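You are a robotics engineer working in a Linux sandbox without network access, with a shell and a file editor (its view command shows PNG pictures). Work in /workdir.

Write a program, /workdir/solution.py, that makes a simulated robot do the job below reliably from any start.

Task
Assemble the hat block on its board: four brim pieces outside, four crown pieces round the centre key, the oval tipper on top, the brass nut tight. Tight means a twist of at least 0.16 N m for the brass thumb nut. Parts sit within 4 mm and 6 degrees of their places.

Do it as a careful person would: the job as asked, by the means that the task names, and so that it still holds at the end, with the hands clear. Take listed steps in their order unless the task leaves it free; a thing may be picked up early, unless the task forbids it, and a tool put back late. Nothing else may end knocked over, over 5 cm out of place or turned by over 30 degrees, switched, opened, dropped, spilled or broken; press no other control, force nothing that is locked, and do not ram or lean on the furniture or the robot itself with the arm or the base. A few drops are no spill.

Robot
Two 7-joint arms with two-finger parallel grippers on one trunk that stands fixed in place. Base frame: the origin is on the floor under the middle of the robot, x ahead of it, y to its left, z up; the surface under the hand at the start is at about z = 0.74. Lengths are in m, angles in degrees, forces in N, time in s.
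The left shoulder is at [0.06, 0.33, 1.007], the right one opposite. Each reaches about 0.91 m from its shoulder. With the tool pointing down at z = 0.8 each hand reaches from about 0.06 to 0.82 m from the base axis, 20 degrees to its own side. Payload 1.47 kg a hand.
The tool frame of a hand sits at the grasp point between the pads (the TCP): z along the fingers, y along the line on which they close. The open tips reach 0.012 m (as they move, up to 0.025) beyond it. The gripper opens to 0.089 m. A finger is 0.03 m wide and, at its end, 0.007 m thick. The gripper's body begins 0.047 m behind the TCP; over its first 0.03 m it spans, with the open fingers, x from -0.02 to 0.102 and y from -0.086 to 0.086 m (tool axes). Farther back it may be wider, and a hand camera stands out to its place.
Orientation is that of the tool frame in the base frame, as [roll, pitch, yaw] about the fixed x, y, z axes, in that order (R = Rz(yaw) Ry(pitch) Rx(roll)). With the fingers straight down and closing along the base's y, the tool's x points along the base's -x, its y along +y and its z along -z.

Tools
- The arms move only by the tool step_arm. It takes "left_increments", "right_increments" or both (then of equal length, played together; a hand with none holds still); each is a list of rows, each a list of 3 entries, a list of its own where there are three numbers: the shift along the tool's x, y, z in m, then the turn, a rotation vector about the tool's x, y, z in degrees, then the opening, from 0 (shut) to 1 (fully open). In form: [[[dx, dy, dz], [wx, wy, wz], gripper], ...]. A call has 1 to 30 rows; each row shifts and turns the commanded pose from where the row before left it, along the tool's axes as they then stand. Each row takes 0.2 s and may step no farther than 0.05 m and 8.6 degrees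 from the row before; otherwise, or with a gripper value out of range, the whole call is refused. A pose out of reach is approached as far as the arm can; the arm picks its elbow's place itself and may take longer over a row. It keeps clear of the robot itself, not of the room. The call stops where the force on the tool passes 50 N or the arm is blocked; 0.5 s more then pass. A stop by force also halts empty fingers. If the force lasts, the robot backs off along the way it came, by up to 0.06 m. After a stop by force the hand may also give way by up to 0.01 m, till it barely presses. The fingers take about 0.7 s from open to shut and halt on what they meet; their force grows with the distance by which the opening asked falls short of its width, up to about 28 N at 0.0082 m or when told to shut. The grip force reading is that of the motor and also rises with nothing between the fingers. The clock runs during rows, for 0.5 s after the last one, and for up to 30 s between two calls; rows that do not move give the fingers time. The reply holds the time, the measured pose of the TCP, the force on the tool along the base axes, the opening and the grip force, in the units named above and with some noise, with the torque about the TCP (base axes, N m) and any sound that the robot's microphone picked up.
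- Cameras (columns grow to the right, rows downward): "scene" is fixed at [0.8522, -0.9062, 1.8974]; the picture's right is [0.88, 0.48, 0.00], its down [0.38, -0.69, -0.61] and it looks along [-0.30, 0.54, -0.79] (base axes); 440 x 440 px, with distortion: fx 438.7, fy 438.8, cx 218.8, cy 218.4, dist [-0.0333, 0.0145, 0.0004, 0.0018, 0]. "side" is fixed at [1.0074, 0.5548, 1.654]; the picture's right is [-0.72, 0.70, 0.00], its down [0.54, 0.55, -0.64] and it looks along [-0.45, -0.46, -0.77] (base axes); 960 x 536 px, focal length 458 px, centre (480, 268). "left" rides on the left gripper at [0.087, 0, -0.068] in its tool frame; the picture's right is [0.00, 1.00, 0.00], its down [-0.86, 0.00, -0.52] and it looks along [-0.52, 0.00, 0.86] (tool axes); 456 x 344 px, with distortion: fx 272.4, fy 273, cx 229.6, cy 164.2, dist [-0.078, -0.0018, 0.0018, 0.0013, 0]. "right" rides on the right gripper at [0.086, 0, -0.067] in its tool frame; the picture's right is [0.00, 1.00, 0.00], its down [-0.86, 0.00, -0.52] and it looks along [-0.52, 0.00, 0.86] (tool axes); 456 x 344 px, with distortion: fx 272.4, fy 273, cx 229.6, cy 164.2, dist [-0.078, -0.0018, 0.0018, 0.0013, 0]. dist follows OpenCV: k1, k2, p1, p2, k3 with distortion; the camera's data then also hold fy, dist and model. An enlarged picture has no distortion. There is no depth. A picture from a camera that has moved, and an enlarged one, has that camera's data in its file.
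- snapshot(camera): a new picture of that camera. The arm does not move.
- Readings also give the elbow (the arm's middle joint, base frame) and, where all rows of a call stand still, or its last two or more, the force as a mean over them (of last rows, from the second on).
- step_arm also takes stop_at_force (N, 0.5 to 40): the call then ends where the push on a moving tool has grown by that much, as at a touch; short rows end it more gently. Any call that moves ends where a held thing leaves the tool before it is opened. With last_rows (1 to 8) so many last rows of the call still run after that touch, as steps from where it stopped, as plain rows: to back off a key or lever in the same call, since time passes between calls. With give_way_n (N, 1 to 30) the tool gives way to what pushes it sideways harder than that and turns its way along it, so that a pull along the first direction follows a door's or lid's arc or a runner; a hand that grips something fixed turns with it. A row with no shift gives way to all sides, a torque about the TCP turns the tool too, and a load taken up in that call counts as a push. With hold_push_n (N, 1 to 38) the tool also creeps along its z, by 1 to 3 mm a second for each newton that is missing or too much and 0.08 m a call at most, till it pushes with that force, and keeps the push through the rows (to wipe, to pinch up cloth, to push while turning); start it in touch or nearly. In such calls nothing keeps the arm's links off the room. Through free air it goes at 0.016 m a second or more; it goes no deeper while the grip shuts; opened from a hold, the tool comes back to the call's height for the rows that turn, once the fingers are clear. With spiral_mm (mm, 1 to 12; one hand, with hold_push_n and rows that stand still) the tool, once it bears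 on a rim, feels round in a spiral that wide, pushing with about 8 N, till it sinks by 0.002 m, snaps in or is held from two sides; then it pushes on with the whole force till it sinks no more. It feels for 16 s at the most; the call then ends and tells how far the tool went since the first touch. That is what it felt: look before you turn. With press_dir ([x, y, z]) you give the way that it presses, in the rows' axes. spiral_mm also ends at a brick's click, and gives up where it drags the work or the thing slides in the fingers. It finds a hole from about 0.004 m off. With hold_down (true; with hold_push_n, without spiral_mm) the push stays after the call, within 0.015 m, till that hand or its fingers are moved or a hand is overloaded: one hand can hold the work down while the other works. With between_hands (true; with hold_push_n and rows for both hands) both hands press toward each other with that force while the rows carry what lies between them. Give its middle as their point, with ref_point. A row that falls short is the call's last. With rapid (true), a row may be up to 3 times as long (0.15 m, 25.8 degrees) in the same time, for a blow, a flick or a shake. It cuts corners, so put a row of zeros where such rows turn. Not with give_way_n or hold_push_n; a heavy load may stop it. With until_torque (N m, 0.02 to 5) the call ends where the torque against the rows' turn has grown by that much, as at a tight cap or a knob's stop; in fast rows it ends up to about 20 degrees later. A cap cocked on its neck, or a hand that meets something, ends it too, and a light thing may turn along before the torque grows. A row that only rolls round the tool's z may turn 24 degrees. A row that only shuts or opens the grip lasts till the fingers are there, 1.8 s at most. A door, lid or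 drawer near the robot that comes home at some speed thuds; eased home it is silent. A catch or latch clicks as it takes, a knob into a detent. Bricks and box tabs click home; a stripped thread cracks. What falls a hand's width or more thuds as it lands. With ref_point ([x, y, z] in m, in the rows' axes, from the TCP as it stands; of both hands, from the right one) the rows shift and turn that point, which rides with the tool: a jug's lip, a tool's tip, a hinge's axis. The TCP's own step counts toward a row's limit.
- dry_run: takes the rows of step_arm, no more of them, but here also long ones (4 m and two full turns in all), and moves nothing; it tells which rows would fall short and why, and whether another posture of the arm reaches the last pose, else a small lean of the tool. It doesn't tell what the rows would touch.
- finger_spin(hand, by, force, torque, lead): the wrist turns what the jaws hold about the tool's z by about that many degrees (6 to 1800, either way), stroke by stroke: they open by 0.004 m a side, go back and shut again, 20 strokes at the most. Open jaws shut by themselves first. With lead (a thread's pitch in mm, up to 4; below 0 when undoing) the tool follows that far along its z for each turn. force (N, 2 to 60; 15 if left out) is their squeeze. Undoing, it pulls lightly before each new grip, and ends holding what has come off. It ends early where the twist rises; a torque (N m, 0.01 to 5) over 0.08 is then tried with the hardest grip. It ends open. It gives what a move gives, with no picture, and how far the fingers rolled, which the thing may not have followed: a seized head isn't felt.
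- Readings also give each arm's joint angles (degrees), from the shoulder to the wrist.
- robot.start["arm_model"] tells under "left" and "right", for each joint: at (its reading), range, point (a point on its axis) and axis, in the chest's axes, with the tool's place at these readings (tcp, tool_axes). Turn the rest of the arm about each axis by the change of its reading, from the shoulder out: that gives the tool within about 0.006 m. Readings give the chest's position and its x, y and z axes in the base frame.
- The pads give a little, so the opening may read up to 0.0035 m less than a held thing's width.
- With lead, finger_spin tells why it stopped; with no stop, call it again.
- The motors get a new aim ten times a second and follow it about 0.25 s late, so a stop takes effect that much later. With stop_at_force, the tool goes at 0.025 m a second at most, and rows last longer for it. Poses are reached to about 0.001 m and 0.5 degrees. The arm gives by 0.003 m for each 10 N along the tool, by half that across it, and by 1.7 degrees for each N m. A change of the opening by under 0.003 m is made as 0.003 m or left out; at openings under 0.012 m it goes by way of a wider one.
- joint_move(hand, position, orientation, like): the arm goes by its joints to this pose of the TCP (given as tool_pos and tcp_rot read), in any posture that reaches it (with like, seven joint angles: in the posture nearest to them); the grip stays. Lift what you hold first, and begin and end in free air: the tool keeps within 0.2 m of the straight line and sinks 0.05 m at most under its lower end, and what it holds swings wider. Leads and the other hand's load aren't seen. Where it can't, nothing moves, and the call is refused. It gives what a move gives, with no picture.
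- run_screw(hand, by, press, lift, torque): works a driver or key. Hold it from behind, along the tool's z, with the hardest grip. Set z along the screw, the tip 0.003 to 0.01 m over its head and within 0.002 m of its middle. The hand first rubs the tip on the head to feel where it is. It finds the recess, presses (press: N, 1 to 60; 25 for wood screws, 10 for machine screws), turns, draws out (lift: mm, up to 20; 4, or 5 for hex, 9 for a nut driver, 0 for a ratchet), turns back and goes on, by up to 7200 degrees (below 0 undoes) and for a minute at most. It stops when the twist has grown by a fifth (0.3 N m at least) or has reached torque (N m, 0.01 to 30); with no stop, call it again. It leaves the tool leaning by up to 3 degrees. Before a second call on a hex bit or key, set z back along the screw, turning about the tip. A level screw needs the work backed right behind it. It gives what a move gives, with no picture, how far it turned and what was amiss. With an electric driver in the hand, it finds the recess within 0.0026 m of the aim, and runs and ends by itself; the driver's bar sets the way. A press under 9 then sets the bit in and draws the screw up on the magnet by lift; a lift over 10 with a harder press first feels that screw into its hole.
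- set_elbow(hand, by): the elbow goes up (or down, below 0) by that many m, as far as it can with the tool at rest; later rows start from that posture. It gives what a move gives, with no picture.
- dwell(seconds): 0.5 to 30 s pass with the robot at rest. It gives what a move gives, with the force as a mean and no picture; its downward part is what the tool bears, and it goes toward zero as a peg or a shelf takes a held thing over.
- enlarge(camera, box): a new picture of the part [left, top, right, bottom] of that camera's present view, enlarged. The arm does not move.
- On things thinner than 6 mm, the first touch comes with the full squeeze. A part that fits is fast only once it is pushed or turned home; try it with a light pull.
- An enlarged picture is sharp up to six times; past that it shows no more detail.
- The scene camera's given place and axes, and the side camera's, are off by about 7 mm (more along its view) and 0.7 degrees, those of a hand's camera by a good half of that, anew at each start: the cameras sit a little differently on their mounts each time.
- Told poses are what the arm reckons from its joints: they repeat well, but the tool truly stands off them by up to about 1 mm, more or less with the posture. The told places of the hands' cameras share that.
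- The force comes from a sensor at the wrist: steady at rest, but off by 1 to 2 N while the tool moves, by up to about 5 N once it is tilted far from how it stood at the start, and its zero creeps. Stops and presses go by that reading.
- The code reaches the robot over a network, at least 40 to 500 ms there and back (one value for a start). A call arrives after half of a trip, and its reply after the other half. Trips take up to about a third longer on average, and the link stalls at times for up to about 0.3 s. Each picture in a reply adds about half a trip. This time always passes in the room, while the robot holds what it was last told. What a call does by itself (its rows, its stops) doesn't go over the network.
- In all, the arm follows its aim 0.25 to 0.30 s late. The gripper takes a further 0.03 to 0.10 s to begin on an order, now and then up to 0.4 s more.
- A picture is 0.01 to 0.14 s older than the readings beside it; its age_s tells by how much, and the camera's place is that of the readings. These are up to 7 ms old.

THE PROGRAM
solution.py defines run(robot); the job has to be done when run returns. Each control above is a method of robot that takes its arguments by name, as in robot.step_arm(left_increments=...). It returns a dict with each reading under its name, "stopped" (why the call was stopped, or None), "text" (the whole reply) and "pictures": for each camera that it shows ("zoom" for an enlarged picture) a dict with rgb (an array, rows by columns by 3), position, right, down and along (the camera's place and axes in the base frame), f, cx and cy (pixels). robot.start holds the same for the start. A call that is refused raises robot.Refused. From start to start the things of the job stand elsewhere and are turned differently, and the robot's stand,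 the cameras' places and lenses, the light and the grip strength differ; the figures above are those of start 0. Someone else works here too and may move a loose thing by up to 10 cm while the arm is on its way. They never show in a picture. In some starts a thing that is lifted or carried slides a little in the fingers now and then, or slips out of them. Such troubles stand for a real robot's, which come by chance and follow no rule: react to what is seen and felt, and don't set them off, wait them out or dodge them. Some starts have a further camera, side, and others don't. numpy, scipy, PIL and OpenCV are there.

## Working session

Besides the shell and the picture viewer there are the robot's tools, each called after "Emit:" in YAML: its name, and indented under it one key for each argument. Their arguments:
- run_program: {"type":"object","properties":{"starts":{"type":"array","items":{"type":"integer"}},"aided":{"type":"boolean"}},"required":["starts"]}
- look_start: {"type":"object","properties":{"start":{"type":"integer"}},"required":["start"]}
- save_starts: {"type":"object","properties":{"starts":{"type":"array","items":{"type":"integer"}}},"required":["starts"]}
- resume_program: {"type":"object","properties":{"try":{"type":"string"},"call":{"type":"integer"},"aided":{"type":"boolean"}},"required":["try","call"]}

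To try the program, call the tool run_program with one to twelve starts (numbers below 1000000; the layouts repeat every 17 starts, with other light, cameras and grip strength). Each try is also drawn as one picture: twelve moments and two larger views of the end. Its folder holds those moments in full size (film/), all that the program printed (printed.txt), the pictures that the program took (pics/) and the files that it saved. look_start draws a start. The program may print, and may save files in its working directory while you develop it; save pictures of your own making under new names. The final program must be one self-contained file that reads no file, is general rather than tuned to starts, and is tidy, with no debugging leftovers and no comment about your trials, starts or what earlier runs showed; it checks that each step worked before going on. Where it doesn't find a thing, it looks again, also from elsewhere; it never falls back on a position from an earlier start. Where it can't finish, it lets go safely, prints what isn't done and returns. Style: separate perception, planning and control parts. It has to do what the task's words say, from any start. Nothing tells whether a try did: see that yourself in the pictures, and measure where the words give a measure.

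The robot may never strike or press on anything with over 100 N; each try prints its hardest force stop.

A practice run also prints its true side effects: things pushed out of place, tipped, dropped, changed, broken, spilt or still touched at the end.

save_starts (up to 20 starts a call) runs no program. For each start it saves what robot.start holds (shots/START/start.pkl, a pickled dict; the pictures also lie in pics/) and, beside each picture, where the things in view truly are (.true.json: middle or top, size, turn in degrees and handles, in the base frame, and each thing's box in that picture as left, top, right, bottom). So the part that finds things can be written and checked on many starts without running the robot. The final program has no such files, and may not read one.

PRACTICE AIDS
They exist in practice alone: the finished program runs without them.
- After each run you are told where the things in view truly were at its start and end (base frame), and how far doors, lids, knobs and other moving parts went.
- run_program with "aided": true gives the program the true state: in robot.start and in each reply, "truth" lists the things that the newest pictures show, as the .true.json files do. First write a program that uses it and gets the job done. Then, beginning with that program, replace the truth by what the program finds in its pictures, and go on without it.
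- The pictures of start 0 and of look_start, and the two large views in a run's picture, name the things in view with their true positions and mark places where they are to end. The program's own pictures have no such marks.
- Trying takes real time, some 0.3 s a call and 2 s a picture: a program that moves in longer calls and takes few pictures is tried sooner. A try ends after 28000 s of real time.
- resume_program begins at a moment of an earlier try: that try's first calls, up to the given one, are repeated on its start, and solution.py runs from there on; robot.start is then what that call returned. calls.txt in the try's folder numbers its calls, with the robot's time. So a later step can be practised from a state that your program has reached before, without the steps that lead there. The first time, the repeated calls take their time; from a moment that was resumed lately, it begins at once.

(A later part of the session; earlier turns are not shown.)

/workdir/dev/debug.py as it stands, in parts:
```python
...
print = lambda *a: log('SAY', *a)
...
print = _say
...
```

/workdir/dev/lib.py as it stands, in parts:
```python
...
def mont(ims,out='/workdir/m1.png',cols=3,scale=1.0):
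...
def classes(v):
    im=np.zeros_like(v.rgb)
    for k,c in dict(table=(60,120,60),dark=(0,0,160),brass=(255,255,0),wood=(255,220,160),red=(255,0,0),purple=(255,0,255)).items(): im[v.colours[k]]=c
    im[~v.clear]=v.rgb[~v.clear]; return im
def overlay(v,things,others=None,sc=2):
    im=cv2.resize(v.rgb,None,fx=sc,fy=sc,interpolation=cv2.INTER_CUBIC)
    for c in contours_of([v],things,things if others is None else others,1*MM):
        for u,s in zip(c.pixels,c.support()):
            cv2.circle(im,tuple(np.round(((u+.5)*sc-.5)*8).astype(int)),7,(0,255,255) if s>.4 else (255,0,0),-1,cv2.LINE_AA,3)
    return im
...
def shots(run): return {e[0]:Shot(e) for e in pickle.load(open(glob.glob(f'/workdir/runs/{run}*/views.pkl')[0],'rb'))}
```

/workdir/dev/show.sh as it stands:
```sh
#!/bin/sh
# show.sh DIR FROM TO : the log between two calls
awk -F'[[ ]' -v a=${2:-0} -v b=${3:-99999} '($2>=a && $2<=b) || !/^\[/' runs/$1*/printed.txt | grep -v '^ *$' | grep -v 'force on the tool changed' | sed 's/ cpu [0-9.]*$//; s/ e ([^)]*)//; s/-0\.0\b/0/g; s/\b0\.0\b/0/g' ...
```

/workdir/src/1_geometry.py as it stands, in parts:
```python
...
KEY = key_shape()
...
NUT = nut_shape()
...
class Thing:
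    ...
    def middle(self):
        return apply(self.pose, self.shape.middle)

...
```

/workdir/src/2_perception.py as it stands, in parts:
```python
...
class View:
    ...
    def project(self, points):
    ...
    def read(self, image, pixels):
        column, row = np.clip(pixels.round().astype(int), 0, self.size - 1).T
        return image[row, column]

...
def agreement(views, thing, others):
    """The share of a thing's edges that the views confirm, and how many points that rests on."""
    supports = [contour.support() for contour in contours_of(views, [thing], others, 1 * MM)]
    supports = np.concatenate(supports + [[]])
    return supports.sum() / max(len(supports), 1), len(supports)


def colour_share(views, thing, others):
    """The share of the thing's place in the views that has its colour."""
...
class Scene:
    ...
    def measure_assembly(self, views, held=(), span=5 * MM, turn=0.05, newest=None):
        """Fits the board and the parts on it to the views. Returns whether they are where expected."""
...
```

```bash
cd /workdir; for s in 3 4 7 9 12 14; do echo "== $s"; W=210 dev/show.sh 021_start$s/ 2>/dev/null; awk '1' runs/021_start$s/printed.txt | grep -E "SAY|TRUTH .|UPDATE|Traceback|Error|sound|left the tool" | grep -v 'TRUTH $' | cut -c1-220; done
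```

```text
== 3
[44 64] UPDATE True 14 missing [] cpu 15.4
[375 625] SAY Looking again, because the centre key is not seen in its seat.
[384 634] UPDATE True 3 missing ['centre key'] cpu 1.4
[428 697] UPDATE True 14 missing ['centre key'] cpu 3.9
[472 761] UPDATE True 14 missing ['centre key'] cpu 4.0
[516 827] UPDATE True 14 missing ['centre key'] cpu 4.2
[516 827] SAY Giving up, because the centre key was not found.
[517 834] SAY Not done: a centre key is not on the board.
[517 834] SAY Not done: a tipper is not on the board.
[517 834] SAY Not done: a thumb nut is not on the board.
[517 834] SAY Not done: the nut is not tight.
== 4
[44 63] UPDATE True 14 missing [] cpu 15.4
[167 289]   stopped step_arm stopped in row 13 (left hand): the held thing left the tool; the commanded pose is now the measured one
[167 289]   sound ['heard: thud']
[167 289] SAY Looking again, because the part left the fingers.
[176 299] UPDATE True 3 missing [] cpu 1.5
[400 684] SAY Looking again, because the centre key is not seen in its seat.
[409 694] UPDATE True 3 missing ['centre key'] cpu 1.6
[453 755] UPDATE True 14 missing ['centre key'] cpu 4.0
[497 819] UPDATE True 14 missing ['centre key'] cpu 4.3
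[541 885] UPDATE True 14 missing ['centre key'] cpu 4.7
[541 885] SAY Giving up, because the centre key was not found.
[542 892] SAY Not done: a centre key is not on the board.
[542 892] SAY Not done: a tipper is not on the board.
[542 892] SAY Not done: a thumb nut is not on the board.
[542 892] SAY Not done: the nut is not tight.
== 7
[44 67] UPDATE True 14 missing [] cpu 19.0
[151 277] SAY The short brim piece did not go in; trying again.
[315 545] SAY The long crown piece did not go in; trying again.
[315 545]   TRUTH lcp[0.377, 0.051, 0.822] y88.0 t11
[365 627] SAY The long crown piece did not go in; trying again.
[365 627]   TRUTH lcp[0.494, 0.051, 0.818] y-93.0 t3
[376 641] SAY The long crown piece did not go in; trying again.
[376 641]   TRUTH lcp[0.494, 0.051, 0.817] y-93.0 t3
[384 651] SAY The long crown piece did not go in; trying again.
[384 651]   TRUTH lcp[0.493, 0.05, 0.817] y-93.0 t3
[391 659] SAY The long crown piece did not go in; trying again.
[391 659]   TRUTH lcp[0.493, 0.051, 0.818] y-93.0 t3
[402 673] SAY The long crown piece did not go in; trying again.
[402 673]   TRUTH lcp[0.495, 0.05, 0.818] y-93.0 t3
[409 681] SAY The long crown piece did not go in; trying again.
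[409 681]   TRUTH lcp[0.493, 0.051, 0.817] y-93.0 t3
[411 683] SAY Looking again, because the long crown piece would not go into its seat.
[411 683]   TRUTH lcp[0.496, 0.051, 0.842] y-93.0 t3
[432 721] UPDATE True 3 missing [] cpu 1.1
[449 748]   stopped step_arm stopped in row 6 (right hand): the held thing left the tool; the commanded pose is now the measured one
[449 748] SAY Looking again, because the part left the fingers.
[459 758] UPDATE True 3 missing [] cpu 2.0
[491 813] SAY The long crown piece did not go in; trying again.
[491 813]   TRUTH lcp[0.494, 0.051, 0.817] y-93.0 t3
[500 824] SAY The long crown piece did not go in; trying again.
[500 824]   TRUTH lcp[0.495, 0.051, 0.818] y-93.0 t3
[531 867]   stopped step_arm stopped in row 6 (right hand): the held thing left the tool; the commanded pose is now the measured one
[531 867] SAY Looking again, because the part left the fingers.
[531 867]   TRUTH ckb[0.364, -0.436, 0.77] y-179.0 t90
[540 876] UPDATE True 3 missing ['centre key'] cpu 1.0
[584 940] UPDATE True 14 missing ['centre key'] cpu 4.5
[628 1006] UPDATE True 14 missing ['centre key'] cpu 5.4
[672 1076] UPDATE True 14 missing ['centre key'] cpu 5.2
[672 1076] SAY Giving up, because the centre key was not found.
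[672 1076]   TRUTH ckb[0.364, -0.436, 0.77] y-179.0 t90
[673 1083] SAY Not done: a centre key is not on the board.
[673 1083]   TRUTH ckb[0.364, -0.436, 0.77] y-179.0 t90
[673 1083] SAY Not done: a tipper is not on the board.
[673 1083]   TRUTH ckb[0.364, -0.436, 0.77] y-179.0 t90
[673 1083] SAY Not done: a thumb nut is not on the board.
[673 1083]   TRUTH ckb[0.364, -0.436, 0.77] y-179.0 t90
[673 1083] SAY Not done: the nut is not tight.
[673 1083]   TRUTH ckb[0.364, -0.436, 0.77] y-179.0 t90
== 9
[44 75] UPDATE True 14 missing [] cpu 17.4
[181 355] SAY The short brim piece did not go in; trying again.
[191 368] SAY The short brim piece did not go in; trying again.
[201 382] SAY The short brim piece did not go in; trying again.
[212 396] SAY The short brim piece did not go in; trying again.
[223 411] SAY The short brim piece did not go in; trying again.
[333 609] SAY Looking again, because the hand touched something on its way.
[333 609]   TRUTH lcp[0.502, 0.107, 0.905] y-95.0 t9
[355 647] UPDATE True 3 missing [] cpu 0.9
[387 703] SAY The long crown piece did not go in; trying again.
[387 703]   TRUTH lcp[0.5, 0.108, 0.817] y-95.0 t3
[394 713] SAY The long crown piece did not go in; trying again.
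[394 713]   TRUTH lcp[0.5, 0.108, 0.817] y-95.0 t3
[505 910]   stopped step_arm stopped in row 6 (right hand): the held thing left the tool; the commanded pose is now the measured one
[505 910] SAY Looking again, because the part left the fingers.
[515 923] UPDATE True 3 missing [] cpu 2.0
[601 1216] SAY Looking again, because the thumb nut is not seen in its seat.
[610 1227] UPDATE True 3 missing ['thumb nut'] cpu 0.6
[654 1299] UPDATE True 14 missing ['thumb nut'] cpu 3.0
[698 1370] UPDATE True 14 missing ['thumb nut'] cpu 4.4
[742 1447] UPDATE True 14 missing ['thumb nut'] cpu 4.6
[742 1447] SAY Giving up, because the thumb nut was not found.
[743 1455] SAY Not done: a thumb nut is not on the board.
[743 1455] SAY Not done: the nut is not tight.
== 12
[44 68] UPDATE True 14 missing [] cpu 14.6
[85 161] SAY Looking again, because the long brim piece does not sit well.
[94 172] UPDATE True 3 missing [] cpu 0.7
[325 564] SAY Looking again, because the long crown piece is not where it was.
[335 577] UPDATE True 3 missing [] cpu 1.8
[391 668]   stopped step_arm stopped in row 6 (right hand): the held thing left the tool; the commanded pose is now the measured one
[391 668]   sound ['heard: thud']
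[392 670] SAY Looking again, because the part left the fingers.
[401 683] UPDATE True 3 missing [] cpu 1.3
[564 1103] SAY Looking again, because the thumb nut is not seen in its seat.
[573 1113] UPDATE True 3 missing ['thumb nut'] cpu 1.5
[617 1179] UPDATE True 14 missing ['thumb nut'] cpu 3.6
[661 1244] UPDATE True 14 missing ['thumb nut'] cpu 3.7
[705 1314] UPDATE True 14 missing ['thumb nut'] cpu 3.1
[705 1314] SAY Giving up, because the thumb nut was not found.
[706 1320] SAY Not done: a thumb nut is not on the board.
[706 1320] SAY Not done: the nut is not tight.
== 14
[44 69] UPDATE True 14 missing [] cpu 16.2
[100 197]   stopped step_arm stopped in row 16 (left hand): the held thing left the tool; the commanded pose is now the measured one
[100 197] SAY Looking again, because the part left the fingers.
[109 206] UPDATE True 3 missing ['long brim piece'] cpu 1.4
[152 270] UPDATE True 14 missing ['long brim piece'] cpu 3.6
[196 339] UPDATE True 14 missing ['long brim piece'] cpu 3.8
[240 409] UPDATE True 14 missing ['long brim piece'] cpu 4.5
[240 409] SAY Giving up, because the long brim piece was not found.
[241 416] SAY Not done: a long brim piece is not on the board.
[241 416] SAY Not done: a short brim piece is not on the board.
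[241 416] SAY Not done: a short brim piece is not on the board.
[241 416] SAY Not done: a short crown piece is not on the board.
[241 416] SAY Not done: a short crown piece is not on the board.
[241 416] SAY Not done: a long crown piece is not on the board.
[241 416] SAY Not done: a long crown piece is not on the board.
[241 416] SAY Not done: a centre key is not on the board.
[241 416] SAY Not done: a tipper is not on the board.
[241 416] SAY Not done: a thumb nut is not on the board.
[241 416] SAY Not done: the nut is not tight.
```

```bash
cd /workdir && W=200 dev/show.sh 021_start4 152 180; echo; W=200 dev/show.sh 021_start7 436 462; echo;  W=200 dev/show.sh 021_start7 515 533; echo; W=200 dev/show.sh 021_start12 375 393; echo; W=200 dev/show.sh 021_start14 86 110
```

```text
[154 266]   gap 89.0 -> 88.8 [0.4 0.  0. ]
[156 268]   loose 0.91 [631.4 465.3 751.5] -158.9
[157 269]   gap 73.0 -> 72.9 [0.2 0.1 0.2]
[160 278]   feel  (-0.8 -0.5 -0.8|0.1 -0.3 -0.1) [ 0.5  0.1 -0.2] 
[161 278]   loose 0.82 [630.6 465.5 751.5] -159.1
[162 279]   feel  (-0.3 0.4 0.2|0.1 -0.3 0.1) [0.4 0.  0.4] 
[163 281]   feel  (0 0.3 0.3|0.1 -0.3 0.1) [ 0.3 -0.1  0.5] 
[164 283]   gap 0 -> 51.5 [ 0.4 -0.2  0.5]
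[167 289]   stopped step_arm stopped in row 13 (left hand): the held thing left the tool; the commanded pose is now the measured one
[167 289]   sound ['heard: thud']
[167 289] SAY Looking again, because the part left the fingers.
[167 289]   TRUTH 
[176 299]   asm True 0.61 [428.2  36.  740.3] 2.31 (0.2 0.4| 0.2) (0.7 -0.1 0|0 0 -0.1) (-0.5 0.3 0|0 0 -0.1)
[176 299] UPDATE True 3 missing []
[179 304]   asm True 0.67 [427.7  36.4 740.5] 2.34 (0.2 0.4| 0.2) (0.7 0 0|0 0 -0.1) (-0.5 0.4 0|0 0 -0.1)
[179 304] INSP 0.74 0.85 0.79 TRUE board [0.428, 0.036] -178.0 lbp(0.2 0.6 -0.8|1 t0) lbp(0.2 0.6 -0.8|0 t0) sbp(0.6 0.8 -0.8|0 t0)
[179 304] PLAN short brim piece left at [0.648 0.336] c0.0 p0 r0 g(7,0) o73 seat[0.55 0.04]

[438 730]   gap 89.0 -> 89.0 [-0.8 -0.4 -0.8]
[440 732]   loose 0.93 [ 490.9 -243.1  790. ] -167.9
[441 733]   gap 74.8 -> 74.9 [-1.1 -0.1 -0.6]
[443 739]   feel  (-0.8 -0.4 -0.3|-0.2 0 0.2) [-0.6  0.1 -0.6] 
[444 739]   loose 0.91 [ 490.9 -243.3  790. ] -167.9
[445 740]   feel  (0.1 0 0.2|-0.2 0 0.2) [-0.8 -0.2 -0.4] 
[446 743]   feel  (0.4 -0.2 0|-0.2 0 0.2) [-0.8 -0.2 -0.5] 
[447 745]   gap 0 -> 52.5 [-0.9  0.1 -0.2]
[449 748]   stopped step_arm stopped in row 6 (right hand): the held thing left the tool; the commanded pose is now the measured one
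[449 748] SAY Looking again, because the part left the fingers.
[449 748]   TRUTH 
[459 758]   asm True 0.63 [435.3  53.3 740.7] 87.34 (-0.1 0.8 0|0.1 0 0) (0.5 -1.3 0|0 0 -0.1) (1.3 -1.3 0|0 0 -0.5)
[459 758] UPDATE True 3 missing []
[462 764]   asm True 0.75 [435.4  52.8 740.6] 87.00 (-0.1 0.8 0|0.1 0 0) (0.4 -1.3 0|0 0 -0.1) (1.3 -1.3 0|0 0 -0.5)
[462 764] INSP 0.65 0.77 0.73 0.73 0.95 0.92 0.95 TRUE board [0.436, 0.053] -93.0 lbp(0.1 1.7 -0.8|0 t0) lbp(0.2 -0.3 -0.8|0 t0) sbp(0.6 0.2 -0.8|0 t0) sbp(1.7 -0.7 -0.8|0 t0) scp(1.4 -0.6 -0.3|-1 t0)
[462 764] PLAN long crown piece right at [ 0.503 -0.229] c0.3 p0 r0 g(14,3) o75 seat[0.49 0.05]

[517 845]   asm True 0.80 [435.1  52.4 740.8] 87.23 (0.4 -1.2 0|0 0 -0.1) (1.4 -1.1 0|0 0 -0.5) (-0.3 0.3 0|0 0 0.3)
[517 845] INSP 0.56 0.81 0.79 0.76 0.79 0.79 0.82 0.95 TRUE board [0.436, 0.053] -93.0 lbp(0.1 0.7 -0.8|0 t0) lbp(0.2 -0.3 -0.8|0 t0) sbp(0.6 0.2 -0.8|0 t0) sbp(1.7 -0.7 -0.8|0 t0) scp(1.3 0.4 -0.3|0 
[517 845] PLAN centre key right at [ 0.484 -0.429] c0.0 p0 r0 g(0,-0) o44 seat[0.44 0.05]
[520 852]   gap 89.0 -> 89.0 [-0.9 -0.2 -0.6]
[522 854]   loose 0.79 [ 484.  -429.2  798.5] 173.3
[523 855]   gap 43.6 -> 43.2 [-0.5 -0.1 -0.6]
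[525 859]   feel  (0.6 -0.5 -0.6|0 -0.2 0) [-0.6  0.  -0.6] 
[526 859]   loose 0.84 [ 483.9 -429.3  798.5] 173.4
[527 860]   feel  (-0.4 0.1 0.1|0 -0.2 -0.1) [-0.9  0.  -0.5] 
[528 862]   feel  (-0.1 0.1 -0.4|0 -0.2 -0.1) [-0.8 -0.2 -0.5] 
[529 864]   gap 0 -> 22.1 [-0.8 -0.5 -0.6]
[531 867]   stopped step_arm stopped in row 6 (right hand): the held thing left the tool; the commanded pose is now the measured one
[531 867] SAY Looking again, because the part left the fingers.
[531 867]   TRUTH ckb[0.364, -0.436, 0.77] y-179.0 t90

[376 642]   asm True 0.82 [405.7 122.5 741.5] 91.79 (0.2 0.7| -0.3) (0.4 0.2 0|0 0 0.1) (0 0.3 0|0 0 0.4)
[376 642] INSP 0.86 0.86 0.70 0.80 0.90 0.85 0.91 TRUE board [0.407, 0.122] -88.0 lbp(1.2 -0.5 -0.8|0 t0) lbp(2.2 0.5 -0.8|-1 t0) sbp(1.5 -1.2 -0.8|-1 t0) sbp(1.5 -2.2 -0.8|-1 t0) scp(0.3 -0.2 -0.3|0 
[376 642] PLAN long crown piece right at [ 0.397 -0.387] c0.3 p0 r0 g(14,3) o75 seat[0.35 0.12]
[379 648]   gap 89.0 -> 88.7 [0.  0.2 0.1]
[381 649]   loose 0.90 [ 397.4 -385.8  790. ] 97.6
[382 651]   gap 74.8 -> 74.8 [-0.1  0.2  0. ]
[384 657]   feel  (0.2 -0.6 0.1|0.1 0 -0.3) [0.  0.2 0.2] 
[385 657]   loose 0.84 [ 397.2 -385.4  790. ] 97.3
[386 658]   feel  (0.4 0.1 -0.2|0.1 0 0) [-0.1  0.1  0.2] 
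[387 661]   feel  (0.7 0.1 0.8|0.2 0 0) [-0.1 -0.1 -0.1] 
[388 663]   gap 0 -> 51.3 [-0.4  0.1  0.2]
[391 668]   stopped step_arm stopped in row 6 (right hand): the held thing left the tool; the commanded pose is now the measured one
[391 668]   sound ['heard: thud']
[392 670] SAY Looking again, because the part left the fingers.
[392 670]   TRUTH 

[86 168]   gap 89.0 -> 88.4 [0.4 0.  0.1]
[88 169]   loose 0.94 [499.8 390.8 751.5] 91.5
[89 170]   gap 73.0 -> 72.3 [ 0.1 -0.2 -0.1]
[92 179]   feel  (0.2 0 -0.4|-0.2 0 -0.2) [ 0.2 -0.4  0.1] 
[93 179]   loose 0.88 [499.3 390.8 751.5] 91.4
[94 181]   feel  (-0.1 -0.3 -0.4|-0.2 0 -0.1) [-0.3 -0.3 -0.1] 
[95 183]   feel  (-0.1 -0.3 0|-0.2 0 -0.1) [-0.3 -0.2  0.4] 
[96 184]   gap 0 -> 50.8 [-0.5 -0.3  0.5]
[100 197]   stopped step_arm stopped in row 16 (left hand): the held thing left the tool; the commanded pose is now the measured one
[100 197] SAY Looking again, because the part left the fingers.
[100 197]   TRUTH 
[109 206]   asm True 0.50 [465.3  81.5 739.2] 90.33 (-2.4 -0.3 0|0 0 0.9)
[109 206] UPDATE True 3 missing ['long brim piece']
```

```bash
cd /workdir && sed -n '529,532p' runs/021_start7/calls.txt | cut -c1-300; ls runs/021_start14/ | head -50 | tr '\n' ' '; ls runs/021_start14/pics | sed -n '1,60p' | tr '\n' ' '; ls runs/021_start14/film
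```

```text
529 863.6 s step_arm
530 864.8 s step_arm
531 866.6 s step_arm
532 867.6 s step_arm
calls.txt film film.png o047_asm.jpg o053_loose.jpg o058_loose.jpg o066_asm.jpg o066_held.jpg o070_asm.jpg o070_held.jpg o076_held.jpg o083_asm.jpg o088_loose.jpg o093_loose.jpg pics printed.txt solution.py state0047.pkl state0083.pkl views.pkl 000_left.json 000_left.png 000_right.json 000_right.png 000_scene.json 000_scene.png 000_side.json 000_side.png 005_left.json 005_left.png 009_left.json 009_left.png 012_left.json 012_left.png 016_left.json 016_left.png 020_left.json 020_left.png 023_left.json 023_left.png 027_left.json 027_left.png 032_right.json 032_right.png 035_right.json 035_right.png 039_right.json 039_right.png 043_right.json 043_right.png 046_right.json 046_right.png 050_right.json 050_right.png 054_right.json 054_right.png 058_right.json 058_right.png 066_left.json 066_left.png 072_left.json 072_left.png 082_left.json 082_left.png 087_left.json 087_left.png 094_left.json 094_left.png 101_left.json 101_left.png 102_zoom.json 102_zoom.png 108_left.json 108_left.png 114_left.json 114_left.png 126_left.json 126_left.png 129_left.json 129_left.png 00_0s.png
01_20s.png
02_48s.png
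03_69s.png
04_104s.png
05_139s.png
06_166s.png
07_208s.png
08_250s.png
09_292s.png
10_364s.png
11_416s.png
```

```bash
cd /workdir && export OMP_NUM_THREADS=1 OPENBLAS_NUM_THREADS=1 && cat > /tmp/v1.py <<'E'
exec(open('/workdir/dev/lib.py').read())
ims=[]
S=shots('021_start14'); ks=[k for k in S if 100<k<=109]; print(ks)
for k in ks: ims.append(S[k].views[0].rgb)
print([(t['name'],t['centre'],t.get('tilt'),t['yaw']) for t in S[ks[-1]].truth if 'long brim' in t['name']])
S=shots('021_start7'); ks=[k for k in S if 531<k<=540]; print(ks)
for k in ks: ims.append(S[k].views[0].rgb)
print([t for t in S[ks[-1]].truth if 'key' in t['name']])
mont(ims,cols=3)
E
python3 /tmp/v1.py
```

```text
[103, 106, 109]
[('long brim piece', [0.373, 0.079, 0.771], 0, 91.0), ('long brim piece', [0.58, 0.113, 0.778], 0, -75.0)]
[534, 537, 540]
[{'name': 'centre key block', 'centre': [0.364, -0.436, 0.77], 'size': [0.06, 0.054, 0.117], 'yaw': -179.0, 'tilt': 90, 'foot_top_z': [0.74, 0.8]}]
```

View /workdir/m1.png

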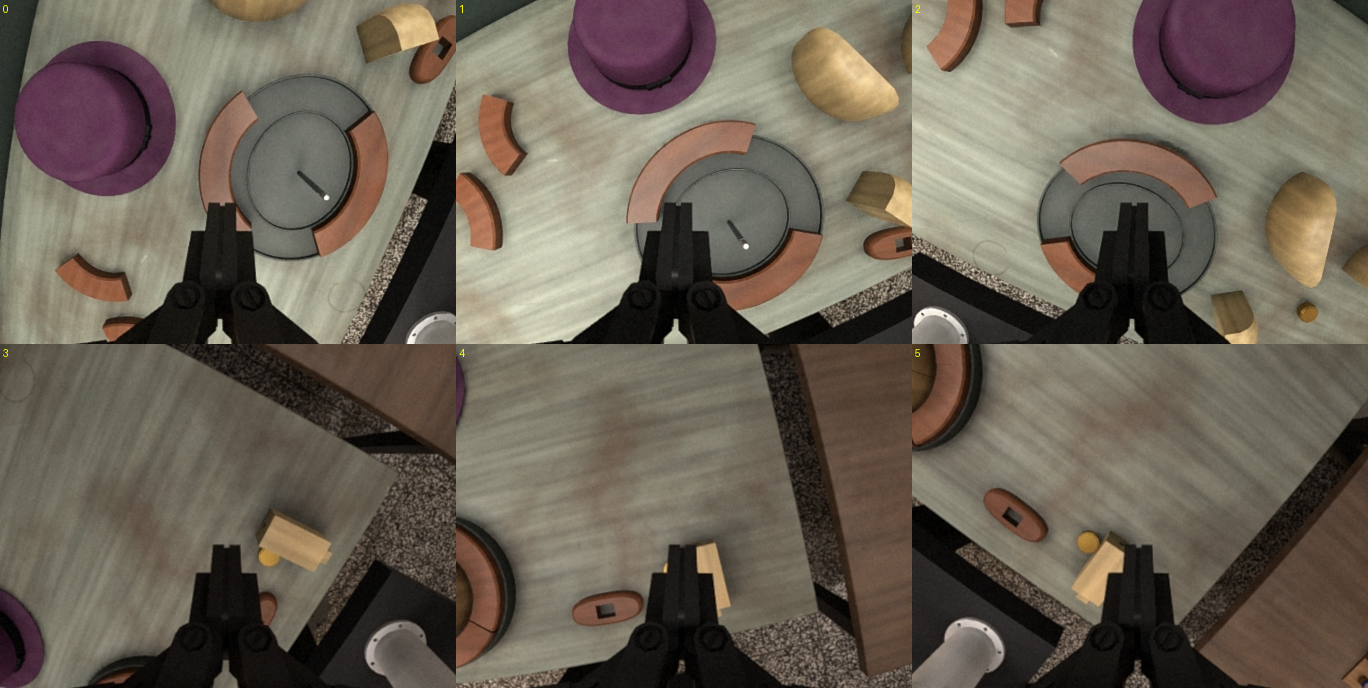

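```bash
cd /workdir && export OMP_NUM_THREADS=1 OPENBLAS_NUM_THREADS=1 && cat > /tmp/v1.py <<'E'
exec(open('/workdir/dev/lib.py').read())
ims=[]
for run,n,sh in (('021_start3',375,KEY),('021_start4',400,KEY),('021_start9',601,NUT),('021_start12',564,NUT)):
    S=shots(run); s=S[n]; t=s.scene.mounted[-1]; assert t.shape is sh
    s.scene.measure_assembly(s.views,turn=1,newest=t if sh is KEY else None)
    print(run,len(s.views),agreement(s.views,t,s.scene.things),colour_share(s.views,t,s.scene.things))
    v=s.views[-1]; im=overlay(v,[t],s.scene.things,2); c=cv2.resize(classes(v),None,fx=2,fy=2,interpolation=0)
    x,y=(v.project(t.middle[None])[0]*2).astype(int); r=150 if sh is NUT else 230
    for i in (im,c): ims.append(cv2.resize(i[max(0,y-r):y+r,max(0,x-r):x+r],(340,340)))
mont(ims,cols=4)
E
python3 /tmp/v1.py
```

```text
021_start3 2 (np.float64(0.8947652052083663), 273) 0.275
021_start4 2 (np.float64(0.44922890869555127), 183) 0.48068669527896996
021_start9 1 (np.float64(0.7408296855624762), 53) 0.0
021_start12 1 (np.float64(0.7844712843227317), 55) 0.09090909090909091
```

View /workdir/m1.png

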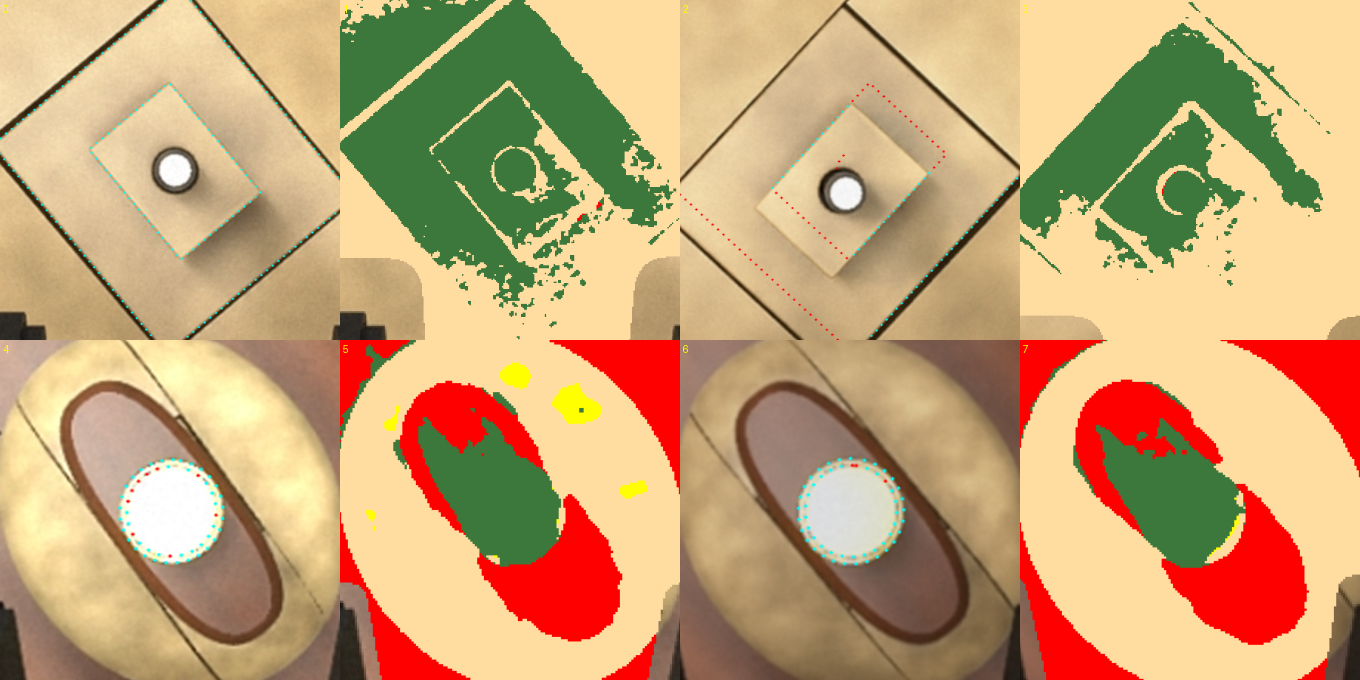

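```bash
cd /workdir && W=230 dev/show.sh 021_start4 370 401; W=230 dev/show.sh 021_start12 66 104 | grep -vE "feel  |gap|snug"
```

```text
[370 612]   gap 0 -> 22.1 [0.1 0.2 0.4]
[375 621]   held 0.81 (0.4 0.1 1.1|0 -0.2 0)
[375 621]   asm True 0.78 [428.2  35.7 740.7] 1.41 (-0.6 0.9| 0.8) (-0.5 0.4 0|0 0 0.1) (-1.0 0.2 0|0 0 0.6)
[375 621]   snug (0 0 0|0 0 0)
[377 625]   feel  (0.5 0.2 0.1|-0.1 0.1 0) [ 0.   0.  -1.3] 
[379 625]   held 0.83 (0.1 0.2 1.2|0 -0.1 0)
[379 625]   asm True 0.78 [428.1  35.7 740.7] 1.41 (-0.6 0.9| 0.8) (-0.5 0.4 0|0 0 0.1) (-1.0 0.3 0|0 0 0.6)
[379 625]   snug (0 0 0|0 0 0)
[380 626]   feel  (0.4 0.1 -0.3|-0.1 0 0) [-0.1  0.2 -1.3] 
[380 626]   square (0.4 0.1 -0.3|-0.1 0 0)
[381 628]   feel  (0.5 0 0.1|-0.1 0 0) [-0.2  0.  -1.4] 
[382 632]   feel TOUCH (0.3 0.1 6.2|-0.1 -0.1 0) [-0.1  0.1  0.5] [17.0, 9.6, 30.3, 101.0, -5.3, 70.8, 47.2]
[383 633]   feel  (0.1 0.2 6.2|-0.1 -0.2 0) [-0.1 -0.9  8. ] 
[384 638]   stopped step_arm stopped in row 1 (right hand): it sank and bears again, or is held from two sides; the commanded pose is now the measured one
[384 638]   spin ['right_tool_pos: [0.4257, 0.0337, 0.9869]', 'right_tcp_rot: [-178.3, -1.1, 1.6]', 'right_wrist_force: [-0.6, 0.2, -1.4]', 'right_ft_torque: [-0.04, 0.06, 0]', 'right_finger_gap: 0.0221', 'right_finger_force: 23.0
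[385 640]   feel  (0.3 0.6 0.8|0 0 0) [-0.5  0.1 -1.2] 
[386 646]   feel TOUCH (1.2 0.1 7.7|0.1 -0.1 -0.1) [-0.2  1.6 -1.6] [16.6, 9.6, 29.7, 110.5, -5.0, 59.1, 46.7]
[387 648]   feel  (0.6 0.5 1.3|0.1 -0.2 0.1) [0.5 2.4 0. ] 
[388 649]   feel TOUCH (0.7 1.0 42.3|0.1 -0.4 0.1) [ 1.9  5.4 -3.2] [16.7, 9.6, 29.6, 111.9, -5.3, 57.5, 46.9]
[390 656]   feel TOUCH (1.7 1.2 13.7|0.1 0.1 0.1) [ 0.1  1.7 -1.8] [17.1, 11.7, 29.1, 114.3, -6.6, 53.1, 47.7]
[391 675]   spin ['right_tool_pos: [0.4266, 0.0352, 0.8875]', 'right_tcp_rot: [-178.2, -2.3, 2.3]', 'right_wrist_force: [-0.8, -0.4, 5.9]', 'right_ft_torque: [-0.26, -0.16, -0.04]', 'right_finger_gap: 0.0221', 'right_finger_force:
[392 676]   feel  (0 0 0.7|0 0 0) [-1.  -0.5  5.8] 
[393 676]   held 0.91 (0 0.7 0.8|0 -0.1 0)
[394 678]   gap 28.6 -> 28.7 [-0.2  0.   0.3]
[395 680]   feel  (-0.1 -1.6 -4.4|0.2 0.4 0) [-0.1  0.1  0.3] 
[400 684]   asm True 0.74 [427.7  35.6 740.9] 1.61 (-0.5 0.4 0|0 0 0.2) (-1.0 0.1 0|0 0 0.6) (-5.0 -0.6 0|0 0 0.6)
[400 684] SAY Looking again, because the centre key is not seen in its seat.
[400 684]   TRUTH 
[66 131]   held 0.93 (-0.1 0.9 1.0|-0.1 -0.2 0.5)
[66 131]   asm True 0.52 [405.6 122.6 740.2] 93.90 
[70 140]   held 0.93 (-0.1 0.8 0.7|0.1 -0.1 0.4)
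[70 140]   asm True 0.66 [405.2 123.  740. ] 93.90 
[75 146]   square (0.2 0.1 0.5|0 0 -0.4)
[77 152]   feel TOUCH (0.5 0.1 3.1|0 0 -0.4) [-0.9 -0.2  0.1] [13.2, 20.9, 10.5, 121.5, -5.8, 38.2, -58.5]
[78 152]   held 0.93 (-0.1 0.7 0.6|0.3 0.1 0.4)
[85 161]   asm True 0.72 [405.5 122.9 740.1] 92.11 (-4.1 0.1 0|0 0 1.9)
[85 161] SAY Looking again, because the long brim piece does not sit well.
[85 161]   TRUTH 
[94 172]   asm True 0.63 [407.  122.6 739.5] 91.28 
[94 172] UPDATE True 3 missing []
[97 175]   asm True 0.59 [405.6 122.7 740. ] 91.79 
[97 175] INSP  TRUE board [0.407, 0.122] -88.0 lbp(-4.8 -0.3 -0.8|2 t0)
[97 175] PLAN long brim piece left at [0.499 0.13 ] c0.0 p0 r0 g(0,11) o73 seat[0.51 0.13]
[102 181]   loose 0.84 [498.3 130.5 772. ] -86.0
```

```bash
cd /workdir && W=250 dev/show.sh 021_start9 150 240 | grep -vE "gap|loose|TRUTH $" | grep -vE "feel  \(" | cut -c1-250
```

```text
[151 298]   asm True 0.74 [443.  112.2 740.6] 86.10 (-0.6 -1.3 0|0 0 0.4) (0 -0.4 0|0 0 0.1) (0.3 -0.8 0|0 0 -0.4)
[151 298] INSP 0.84 0.84 0.94 TRUE board [0.442, 0.112] -94.0 lbp(-0.4 -1.3 -0.8|0 t0) lbp(0.6 -0.2 -0.8|0 t0) sbp(1.8 -0.6 -0.8|0 t0)
[151 298] PLAN short brim piece left at [0.683 0.336] c0.0 p0 r0 g(7,-0) o73 seat[ 0.43 -0.01]
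[168 332]   held 0.93 (0 0.2 -0.8|-0.2 -0.2 0.3)
[168 332]   asm True 0.76 [443.2 111.8 740.2] 86.09 (-0.7 -1.4 0|0 0 0.3) (0 -0.5 0|0 0 0) (0.3 -0.9 0|0 0 -0.4)
[168 332]   snug (0.9 0.8 0|0 0 0.5)
[172 342]   held 0.93 (-0.2 0.2 -1.1|0.1 -0.2 0.4)
[172 342]   asm True 0.86 [442.9 111.4 740. ] 86.06 (-0.7 -1.4 0|0 0 0.3) (0 -0.5 0|0 0 -0.1) (0.3 -0.9 0|0 0 -0.4)
[172 342]   snug (0.9 0.8 0|0 0 0.5)
[177 349]   square (-0.1 -0.2 0.4|-0.1 0.1 0.2)
[180 355]   feel TOUCH (0.4 0 9.7|-0.1 0.2 0.2) [-0.4  0.5  0.4] [30.1, 22.2, 12.9, 118.9, -7.4, 39.6, 44.8]
[181 355]   held 0.90 (-0.4 0.4 -0.4|0.2 -0.1 0.4)
[181 355] SAY The short brim piece did not go in; trying again.
[183 357]   held 0.93 (0.1 0 -0.6|-0.1 -0.2 0.4)
[183 357]   asm True 0.88 [443.2 111.7 740.1] 86.04 (-0.7 -1.4 0|0 0 0.4) (0.1 -0.5 0|0 0 -0.1) (0.3 -0.9 0|0 0 -0.4)
[183 357]   snug (0.9 0.8 0|0 0 0.4)
[187 362]   square (0.6 0.2 0.3|-0.1 -0.1 -0.1)
[190 368]   feel TOUCH (0.7 0 9.2|-0.1 -0.1 -0.1) [-0.3  0.9  0. ] [30.4, 22.1, 12.8, 118.9, -7.9, 39.5, 44.9]
[191 368]   held 0.88 (0.4 0.2 -0.7|0.1 -0.2 0.1)
[191 368] SAY The short brim piece did not go in; trying again.
[193 370]   held 0.92 (-0.2 0.4 -0.8|-0.2 -0.1 0.4)
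[193 370]   asm True 0.88 [443.2 111.6 740.1] 86.03 (-0.7 -1.5 0|0 0 0.4) (0.2 -0.5 0|0 0 -0.1) (0.3 -0.9 0|0 0 -0.4)
[193 370]   snug (0.9 0.7 0|0 0 0.4)
[197 376]   square (0.8 0.2 0.4|0 -0.1 0.1)
[200 382]   feel TOUCH (0.4 0.4 9.6|0.1 0 0.1) [-0.1  0.8  0. ] [30.5, 22.3, 12.7, 118.6, -7.9, 40.0, 45.3]
[201 382]   held 0.90 (-0.4 0.3 -0.5|0.2 -0.1 0.4)
[201 382] SAY The short brim piece did not go in; trying again.
[203 384]   held 0.93 (-0.1 -0.4 -0.5|0.1 -0.2 0.3)
[203 384]   asm True 0.88 [443.3 111.7 740.2] 86.03 (-0.7 -1.5 0|0 0 0.4) (0.2 -0.5 0|0 0 -0.1) (0.3 -0.9 0|0 0 -0.4)
[203 384]   snug (0.9 0.7 0|0 0 0.4)
[208 391]   square (0 -0.1 -0.1|0 -0.3 -0.1)
[211 396]   feel TOUCH (0.4 -0.3 7.9|-0.1 -0.3 -0.1) [ 0.2  0.1 -0.9] [30.4, 22.0, 12.7, 119.4, -7.9, 38.8, 44.9]
[212 396]   held 0.89 (0.5 0.1 -0.3|-0.1 -0.1 0)
[212 396] SAY The short brim piece did not go in; trying again.
[214 398]   held 0.94 (-0.3 0.2 -0.4|0.1 -0.2 0.3)
[214 398]   asm True 0.87 [443.3 111.7 740.2] 86.03 (-0.7 -1.5 0|0 0 0.4) (0.2 -0.4 0|0 0 -0.1) (0.3 -0.9 0|0 0 -0.4)
[214 398]   snug (0.9 0.7 0|0 0 0.4)
[219 405]   square (0.3 -0.3 -0.5|0.2 0.1 -0.1)
[222 411]   feel TOUCH (0.1 0.2 8.6|0.2 0.1 -0.1) [-0.4  0.8  0.2] [30.4, 22.3, 12.7, 118.6, -7.8, 39.8, 44.7]
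[223 411]   held 0.89 (-0.4 0.3 -0.7|0.4 0.1 0.3)
[223 411] SAY The short brim piece did not go in; trying again.
[225 413]   held 0.94 (0.1 0.2 -1.0|0 0 0.4)
[225 413]   asm True 0.88 [443.6 111.9 740.5] 86.05 (-0.7 -1.4 0|0 0 0.4) (0.2 -0.2 0|0 0 0) (0.3 -0.9 0|0 0 -0.4)
[225 413]   snug (0.9 0.9 0|0 0 0.5)
[227 416]   square (-0.5 -0.3 0.2|0 0.1 0.2)
[230 422]   feel TOUCH (-0.1 0.3 7.2|0 0 0.2) [0.2 0.  0.3] [30.4, 22.2, 12.6, 119.1, -7.6, 39.4, 45.0]
[231 422]   held 0.83 (-1.5 -0.3 2.3|0.7 0.6 1.5)
[238 432]   asm True 0.78 [442.8 112.2 741.3] 86.14 (0.1 -0.2 0|0 0 -0.1) (0.3 -0.9 0|0 0 -0.4) (0 -2.2 0|0 0 -0.4)
[238 432] INSP 0.73 0.88 0.82 0.92 TRUE board [0.442, 0.112] -94.0 lbp(0.6 -0.2 -0.8|0 t0) lbp(-0.5 0.7 -0.8|0 t0) sbp(0.8 -0.7 -0.8|0 t0) sbp(1.8 -0.6 -0.8|0 t0)
[238 432] PLAN short crown piece right at [ 0.656 -0.112] c0.0 p0 r0 g(-4,-0) o76 seat[0.44 0.05]
```

```bash
cd /workdir && W=400 dev/show.sh 021_start7 290 395 | grep -vE "gap|loose|TRUTH $" | grep -vE "feel  \(" | cut -c1-330
```

```text
[300 521]   held 0.96 (0.2 -0.7 0.4|0.4 0.2 -0.2)
[300 521]   asm True 0.72 [434.9  53.8 740.4] 86.71 (0.2 -0.7 0|0 0 -0.1) (-0.2 0.9 0|0.1 0 0) (-0.5 -1.9 0|0 0 -0.1)
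[300 521]   snug (0.2 0 0|0 0 -0.1)
[304 530]   held 0.63 (5.8 -0.5 12.5|0.2 3.6 -0.3)
[304 530]   asm True 0.86 [435.2  53.3 740.4] 86.71 (0.3 -0.7 0|0 0 -0.1) (-0.2 0.9 0|0.1 0 0) (-0.5 -1.9 0|0 0 -0.1)
[304 530]   snug (0.2 0 0|0 0 -0.1)
[309 537]   square (0.2 0 -0.1|-0.3 -0.1 0)
[315 545]   held 0.72 (7.6 -1.2 1.5|1.2 5.5 1.6)
[315 545] SAY The long crown piece did not go in; trying again.
[315 545]   TRUTH lcp[0.377, 0.051, 0.822] y88.0 t11
[317 547]   held 0.77 (-1.3 -1.4 6.9|-1.0 -2.7 -1.5)
[317 547]   asm True 0.85 [435.3  53.4 740.6] 86.72 (0.3 -0.7 0|0 0 -0.1) (-0.2 0.9 0|0.1 0 0) (-0.5 -1.9 0|0 0 0)
[317 547]   snug (0.1 0 0|0 0 0)
[322 553]   square (0.2 0 -0.4|-0.1 0 0.3)
[327 562]   feel TOUCH (0.2 -0.9 1.6|-0.4 -0.2 0) [-0.6 -1.1 -3.7] [30.3, 17.4, 22.0, 120.5, -10.7, 40.6, -26.1]
[328 562]   held 0.98 (-1.0 -2.0 4.2|-1.5 -1.3 -1.0)
[335 570]   asm True 0.75 [435.3  52.4 740.9] 86.92 (0 1.1 0|0.1 0 0) (-0.3 -1.7 0|0 0 0) (1.4 -1.1 0|0 0 -0.5)
[335 570] INSP 0.70 0.82 0.69 0.81 0.86 0.52 0.87 TRUE board [0.436, 0.053] -93.0 lbp(0.1 1.7 -0.8|0 t0) lbp(0.2 -0.3 -0.8|0 t0) sbp(0.6 0.2 -0.8|0 t0) sbp(1.7 -0.7 -0.8|0 t0) scp(1.4 -1.6 -0.3|-2 t0) scp(0.3 0.4 -0.3|1 t0) lcp(1.2 -0.1 -0.3|0 t0)
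[335 570] PLAN long crown piece right at [ 0.687 -0.368] c0.3 p0 r0 g(-14,3) o75 seat[0.49 0.05]
[352 605]   held 0.93 (0.5 0.2 -0.6|-0.4 0.1 -0.1)
[352 605]   asm True 0.66 [435.6  54.  740.6] 86.91 (0 1.1 0|0.1 0 0) (-0.3 -1.8 0|0 0 0) (1.4 -1.1 0|0 0 -0.5)
[352 605]   snug (0.2 1.2 0|0 0 -0.1)
[356 615]   held 0.88 (0.6 0.4 -0.7|-0.4 0 0.1)
[356 615]   asm True 0.76 [435.8  53.6 740.2] 86.92 (0 1.0 0|0.1 0 0) (-0.3 -1.8 0|0 0 0) (1.4 -1.1 0|0 0 -0.5)
[356 615]   snug (0.2 1.2 0|0 0 -0.1)
[361 621]   square (-0.1 0 0.8|-0.2 -0.1 0)
[364 627]   feel TOUCH (0.2 0.5 2.9|-0.2 -0.1 0) [-0.7  0.1 -3.1] [10.8, 38.8, 38.5, 93.5, -24.3, 59.3, -30.3]
[365 627]   held 0.95 (0.4 0.4 -1.1|-0.7 -0.6 0.3)
[365 627] SAY The long crown piece did not go in; trying again.
[365 627]   TRUTH lcp[0.494, 0.051, 0.818] y-93.0 t3
[367 628]   held 0.83 (0.5 0.1 -0.6|-0.4 -0.2 0.3)
[367 628]   asm True 0.77 [435.5  53.5 740.1] 86.93 (0 1.0 0|0.1 0 0) (-0.2 -1.8 0|0 0 -0.1) (1.4 -1.0 0|0 0 -0.5)
[367 628]   snug (0.2 1.2 0|0 0 -0.2)
[372 635]   square (0.3 -0.5 0|-0.2 0.4 0.4)
[375 641]   feel TOUCH (-0.5 0.2 2.5|0 0.3 0.3) [-0.2  0.  -3.2] [10.6, 38.8, 38.5, 93.7, -23.7, 59.1, -31.2]
[376 641]   held 0.98 (0.6 0.4 -0.7|-0.6 -0.2 0.3)
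[376 641] SAY The long crown piece did not go in; trying again.
[376 641]   TRUTH lcp[0.494, 0.051, 0.817] y-93.0 t3
[378 642]   held 0.91 (0.6 0.3 -0.4|-0.3 0.2 0)
[378 642]   asm True 0.77 [435.5  53.7 740.1] 86.94 (0 1.0 0|0.1 0 0) (0.1 -1.7 0|0 0 0) (1.4 -1.1 0|0 0 -0.5)
[378 642]   snug (0.2 1.2 0|0 0 -0.2)
[380 645]   square (0.2 0.2 0.6|-0.1 0 0)
[383 651]   feel TOUCH (-0.4 0 1.6|-0.1 0.1 0) [-1.1 -0.2 -3.7] [11.1, 38.5, 37.9, 93.9, -23.8, 59.0, -30.5]
[384 651]   held 0.96 (0.6 0.4 -0.8|-0.5 0.1 0.3)
[384 651] SAY The long crown piece did not go in; trying again.
[384 651]   TRUTH lcp[0.493, 0.05, 0.817] y-93.0 t3
[386 652]   held 0.91 (0.6 0.1 -0.4|-0.3 0.1 0)
[386 652]   asm True 0.80 [435.5  53.6 740.2] 86.95 (0 1.0 0|0.1 0 0) (0.3 -1.6 0|0 0 0) (1.4 -1.1 0|0 0 -0.5)
[386 652]   snug (0.1 1.2 0|0 0 -0.1)
[387 654]   square (-0.5 -0.2 -0.5|-0.2 0 -0.1)
[390 659]   feel TOUCH (-0.2 0.2 2.4|-0.2 0.1 -0.1) [-1.4 -0.1 -3.3] [11.5, 38.5, 37.6, 93.6, -23.6, 59.2, -30.6]
[391 659]   held 0.98 (0.6 0.1 -0.2|-0.6 -0.2 0)
[391 659] SAY The long crown piece did not go in; trying again.
[391 659]   TRUTH lcp[0.493, 0.051, 0.818] y-93.0 t3
[393 661]   held 0.87 (0.6 -0.1 0|-0.5 -0.3 0.2)
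[393 661]   asm True 0.82 [435.7  53.8 740.2] 86.93 (-0.1 0.9 0|0.1 0 0) (0.6 -1.5 0|0 0 0) (1.4 -1.2 0|0 0 -0.5)
[393 661]   snug (0.1 1.2 0|0 0 -0.1)
```

```bash
cd /workdir && W=250 dev/show.sh 021_start9 318 334 | grep -vE "gap|loose|TRUTH $" | cut -c1-250; export OMP_NUM_THREADS=1 OPENBLAS_NUM_THREADS=1 && cat > /tmp/v1.py <<'E'
exec(open('/workdir/dev/lib.py').read())
ims=[]
for f in ('021_start7/o300_held','021_start7/o304_held','021_start7/o315_held','021_start7/o328_held'):
    im=np.array(Image.open(f'/workdir/runs/{f}.jpg')); ims.append(im[:,:912])
mont(ims,cols=2,scale=.7)
E
python3 /tmp/v1.py
```

```text
[322 584]   feel  (-0.5 0.2 0|0.2 0.1 0.1) [-0.5 -0.1  0.2] 
[324 586]   feel  (-0.1 0 0.6|0.2 0.1 0.1) [-0.7  0.1  0.6] 
[325 589]   feel  (0 0.2 0.6|0.2 0.1 0.1) [-0.6  0.  -0.2] 
[331 603]   held 0.98 (-0.1 1.3 -0.3|-0.5 -0.1 0.2)
[331 603]   asm True 0.78 [443.5 113.  740.6] 85.70 (0.2 -2.2 0|0 0 -0.4) (0 -0.2 0|0 0 -0.5) (0.2 -0.3 0|0 0 0.3)
[331 603]   snug (0.4 0.7 0|0 0 -0.3)
[333 609]   feel TOUCH (0.3 0.3 71.1|0.4 0.1 0.1) [-0.4 -0.1 -1.9] [27.2, 39.1, 26.5, 71.1, -13.6, 75.1, -33.4]
[333 609] SAY Looking again, because the hand touched something on its way.
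[333 609]   TRUTH lcp[0.502, 0.107, 0.905] y-95.0 t9
```

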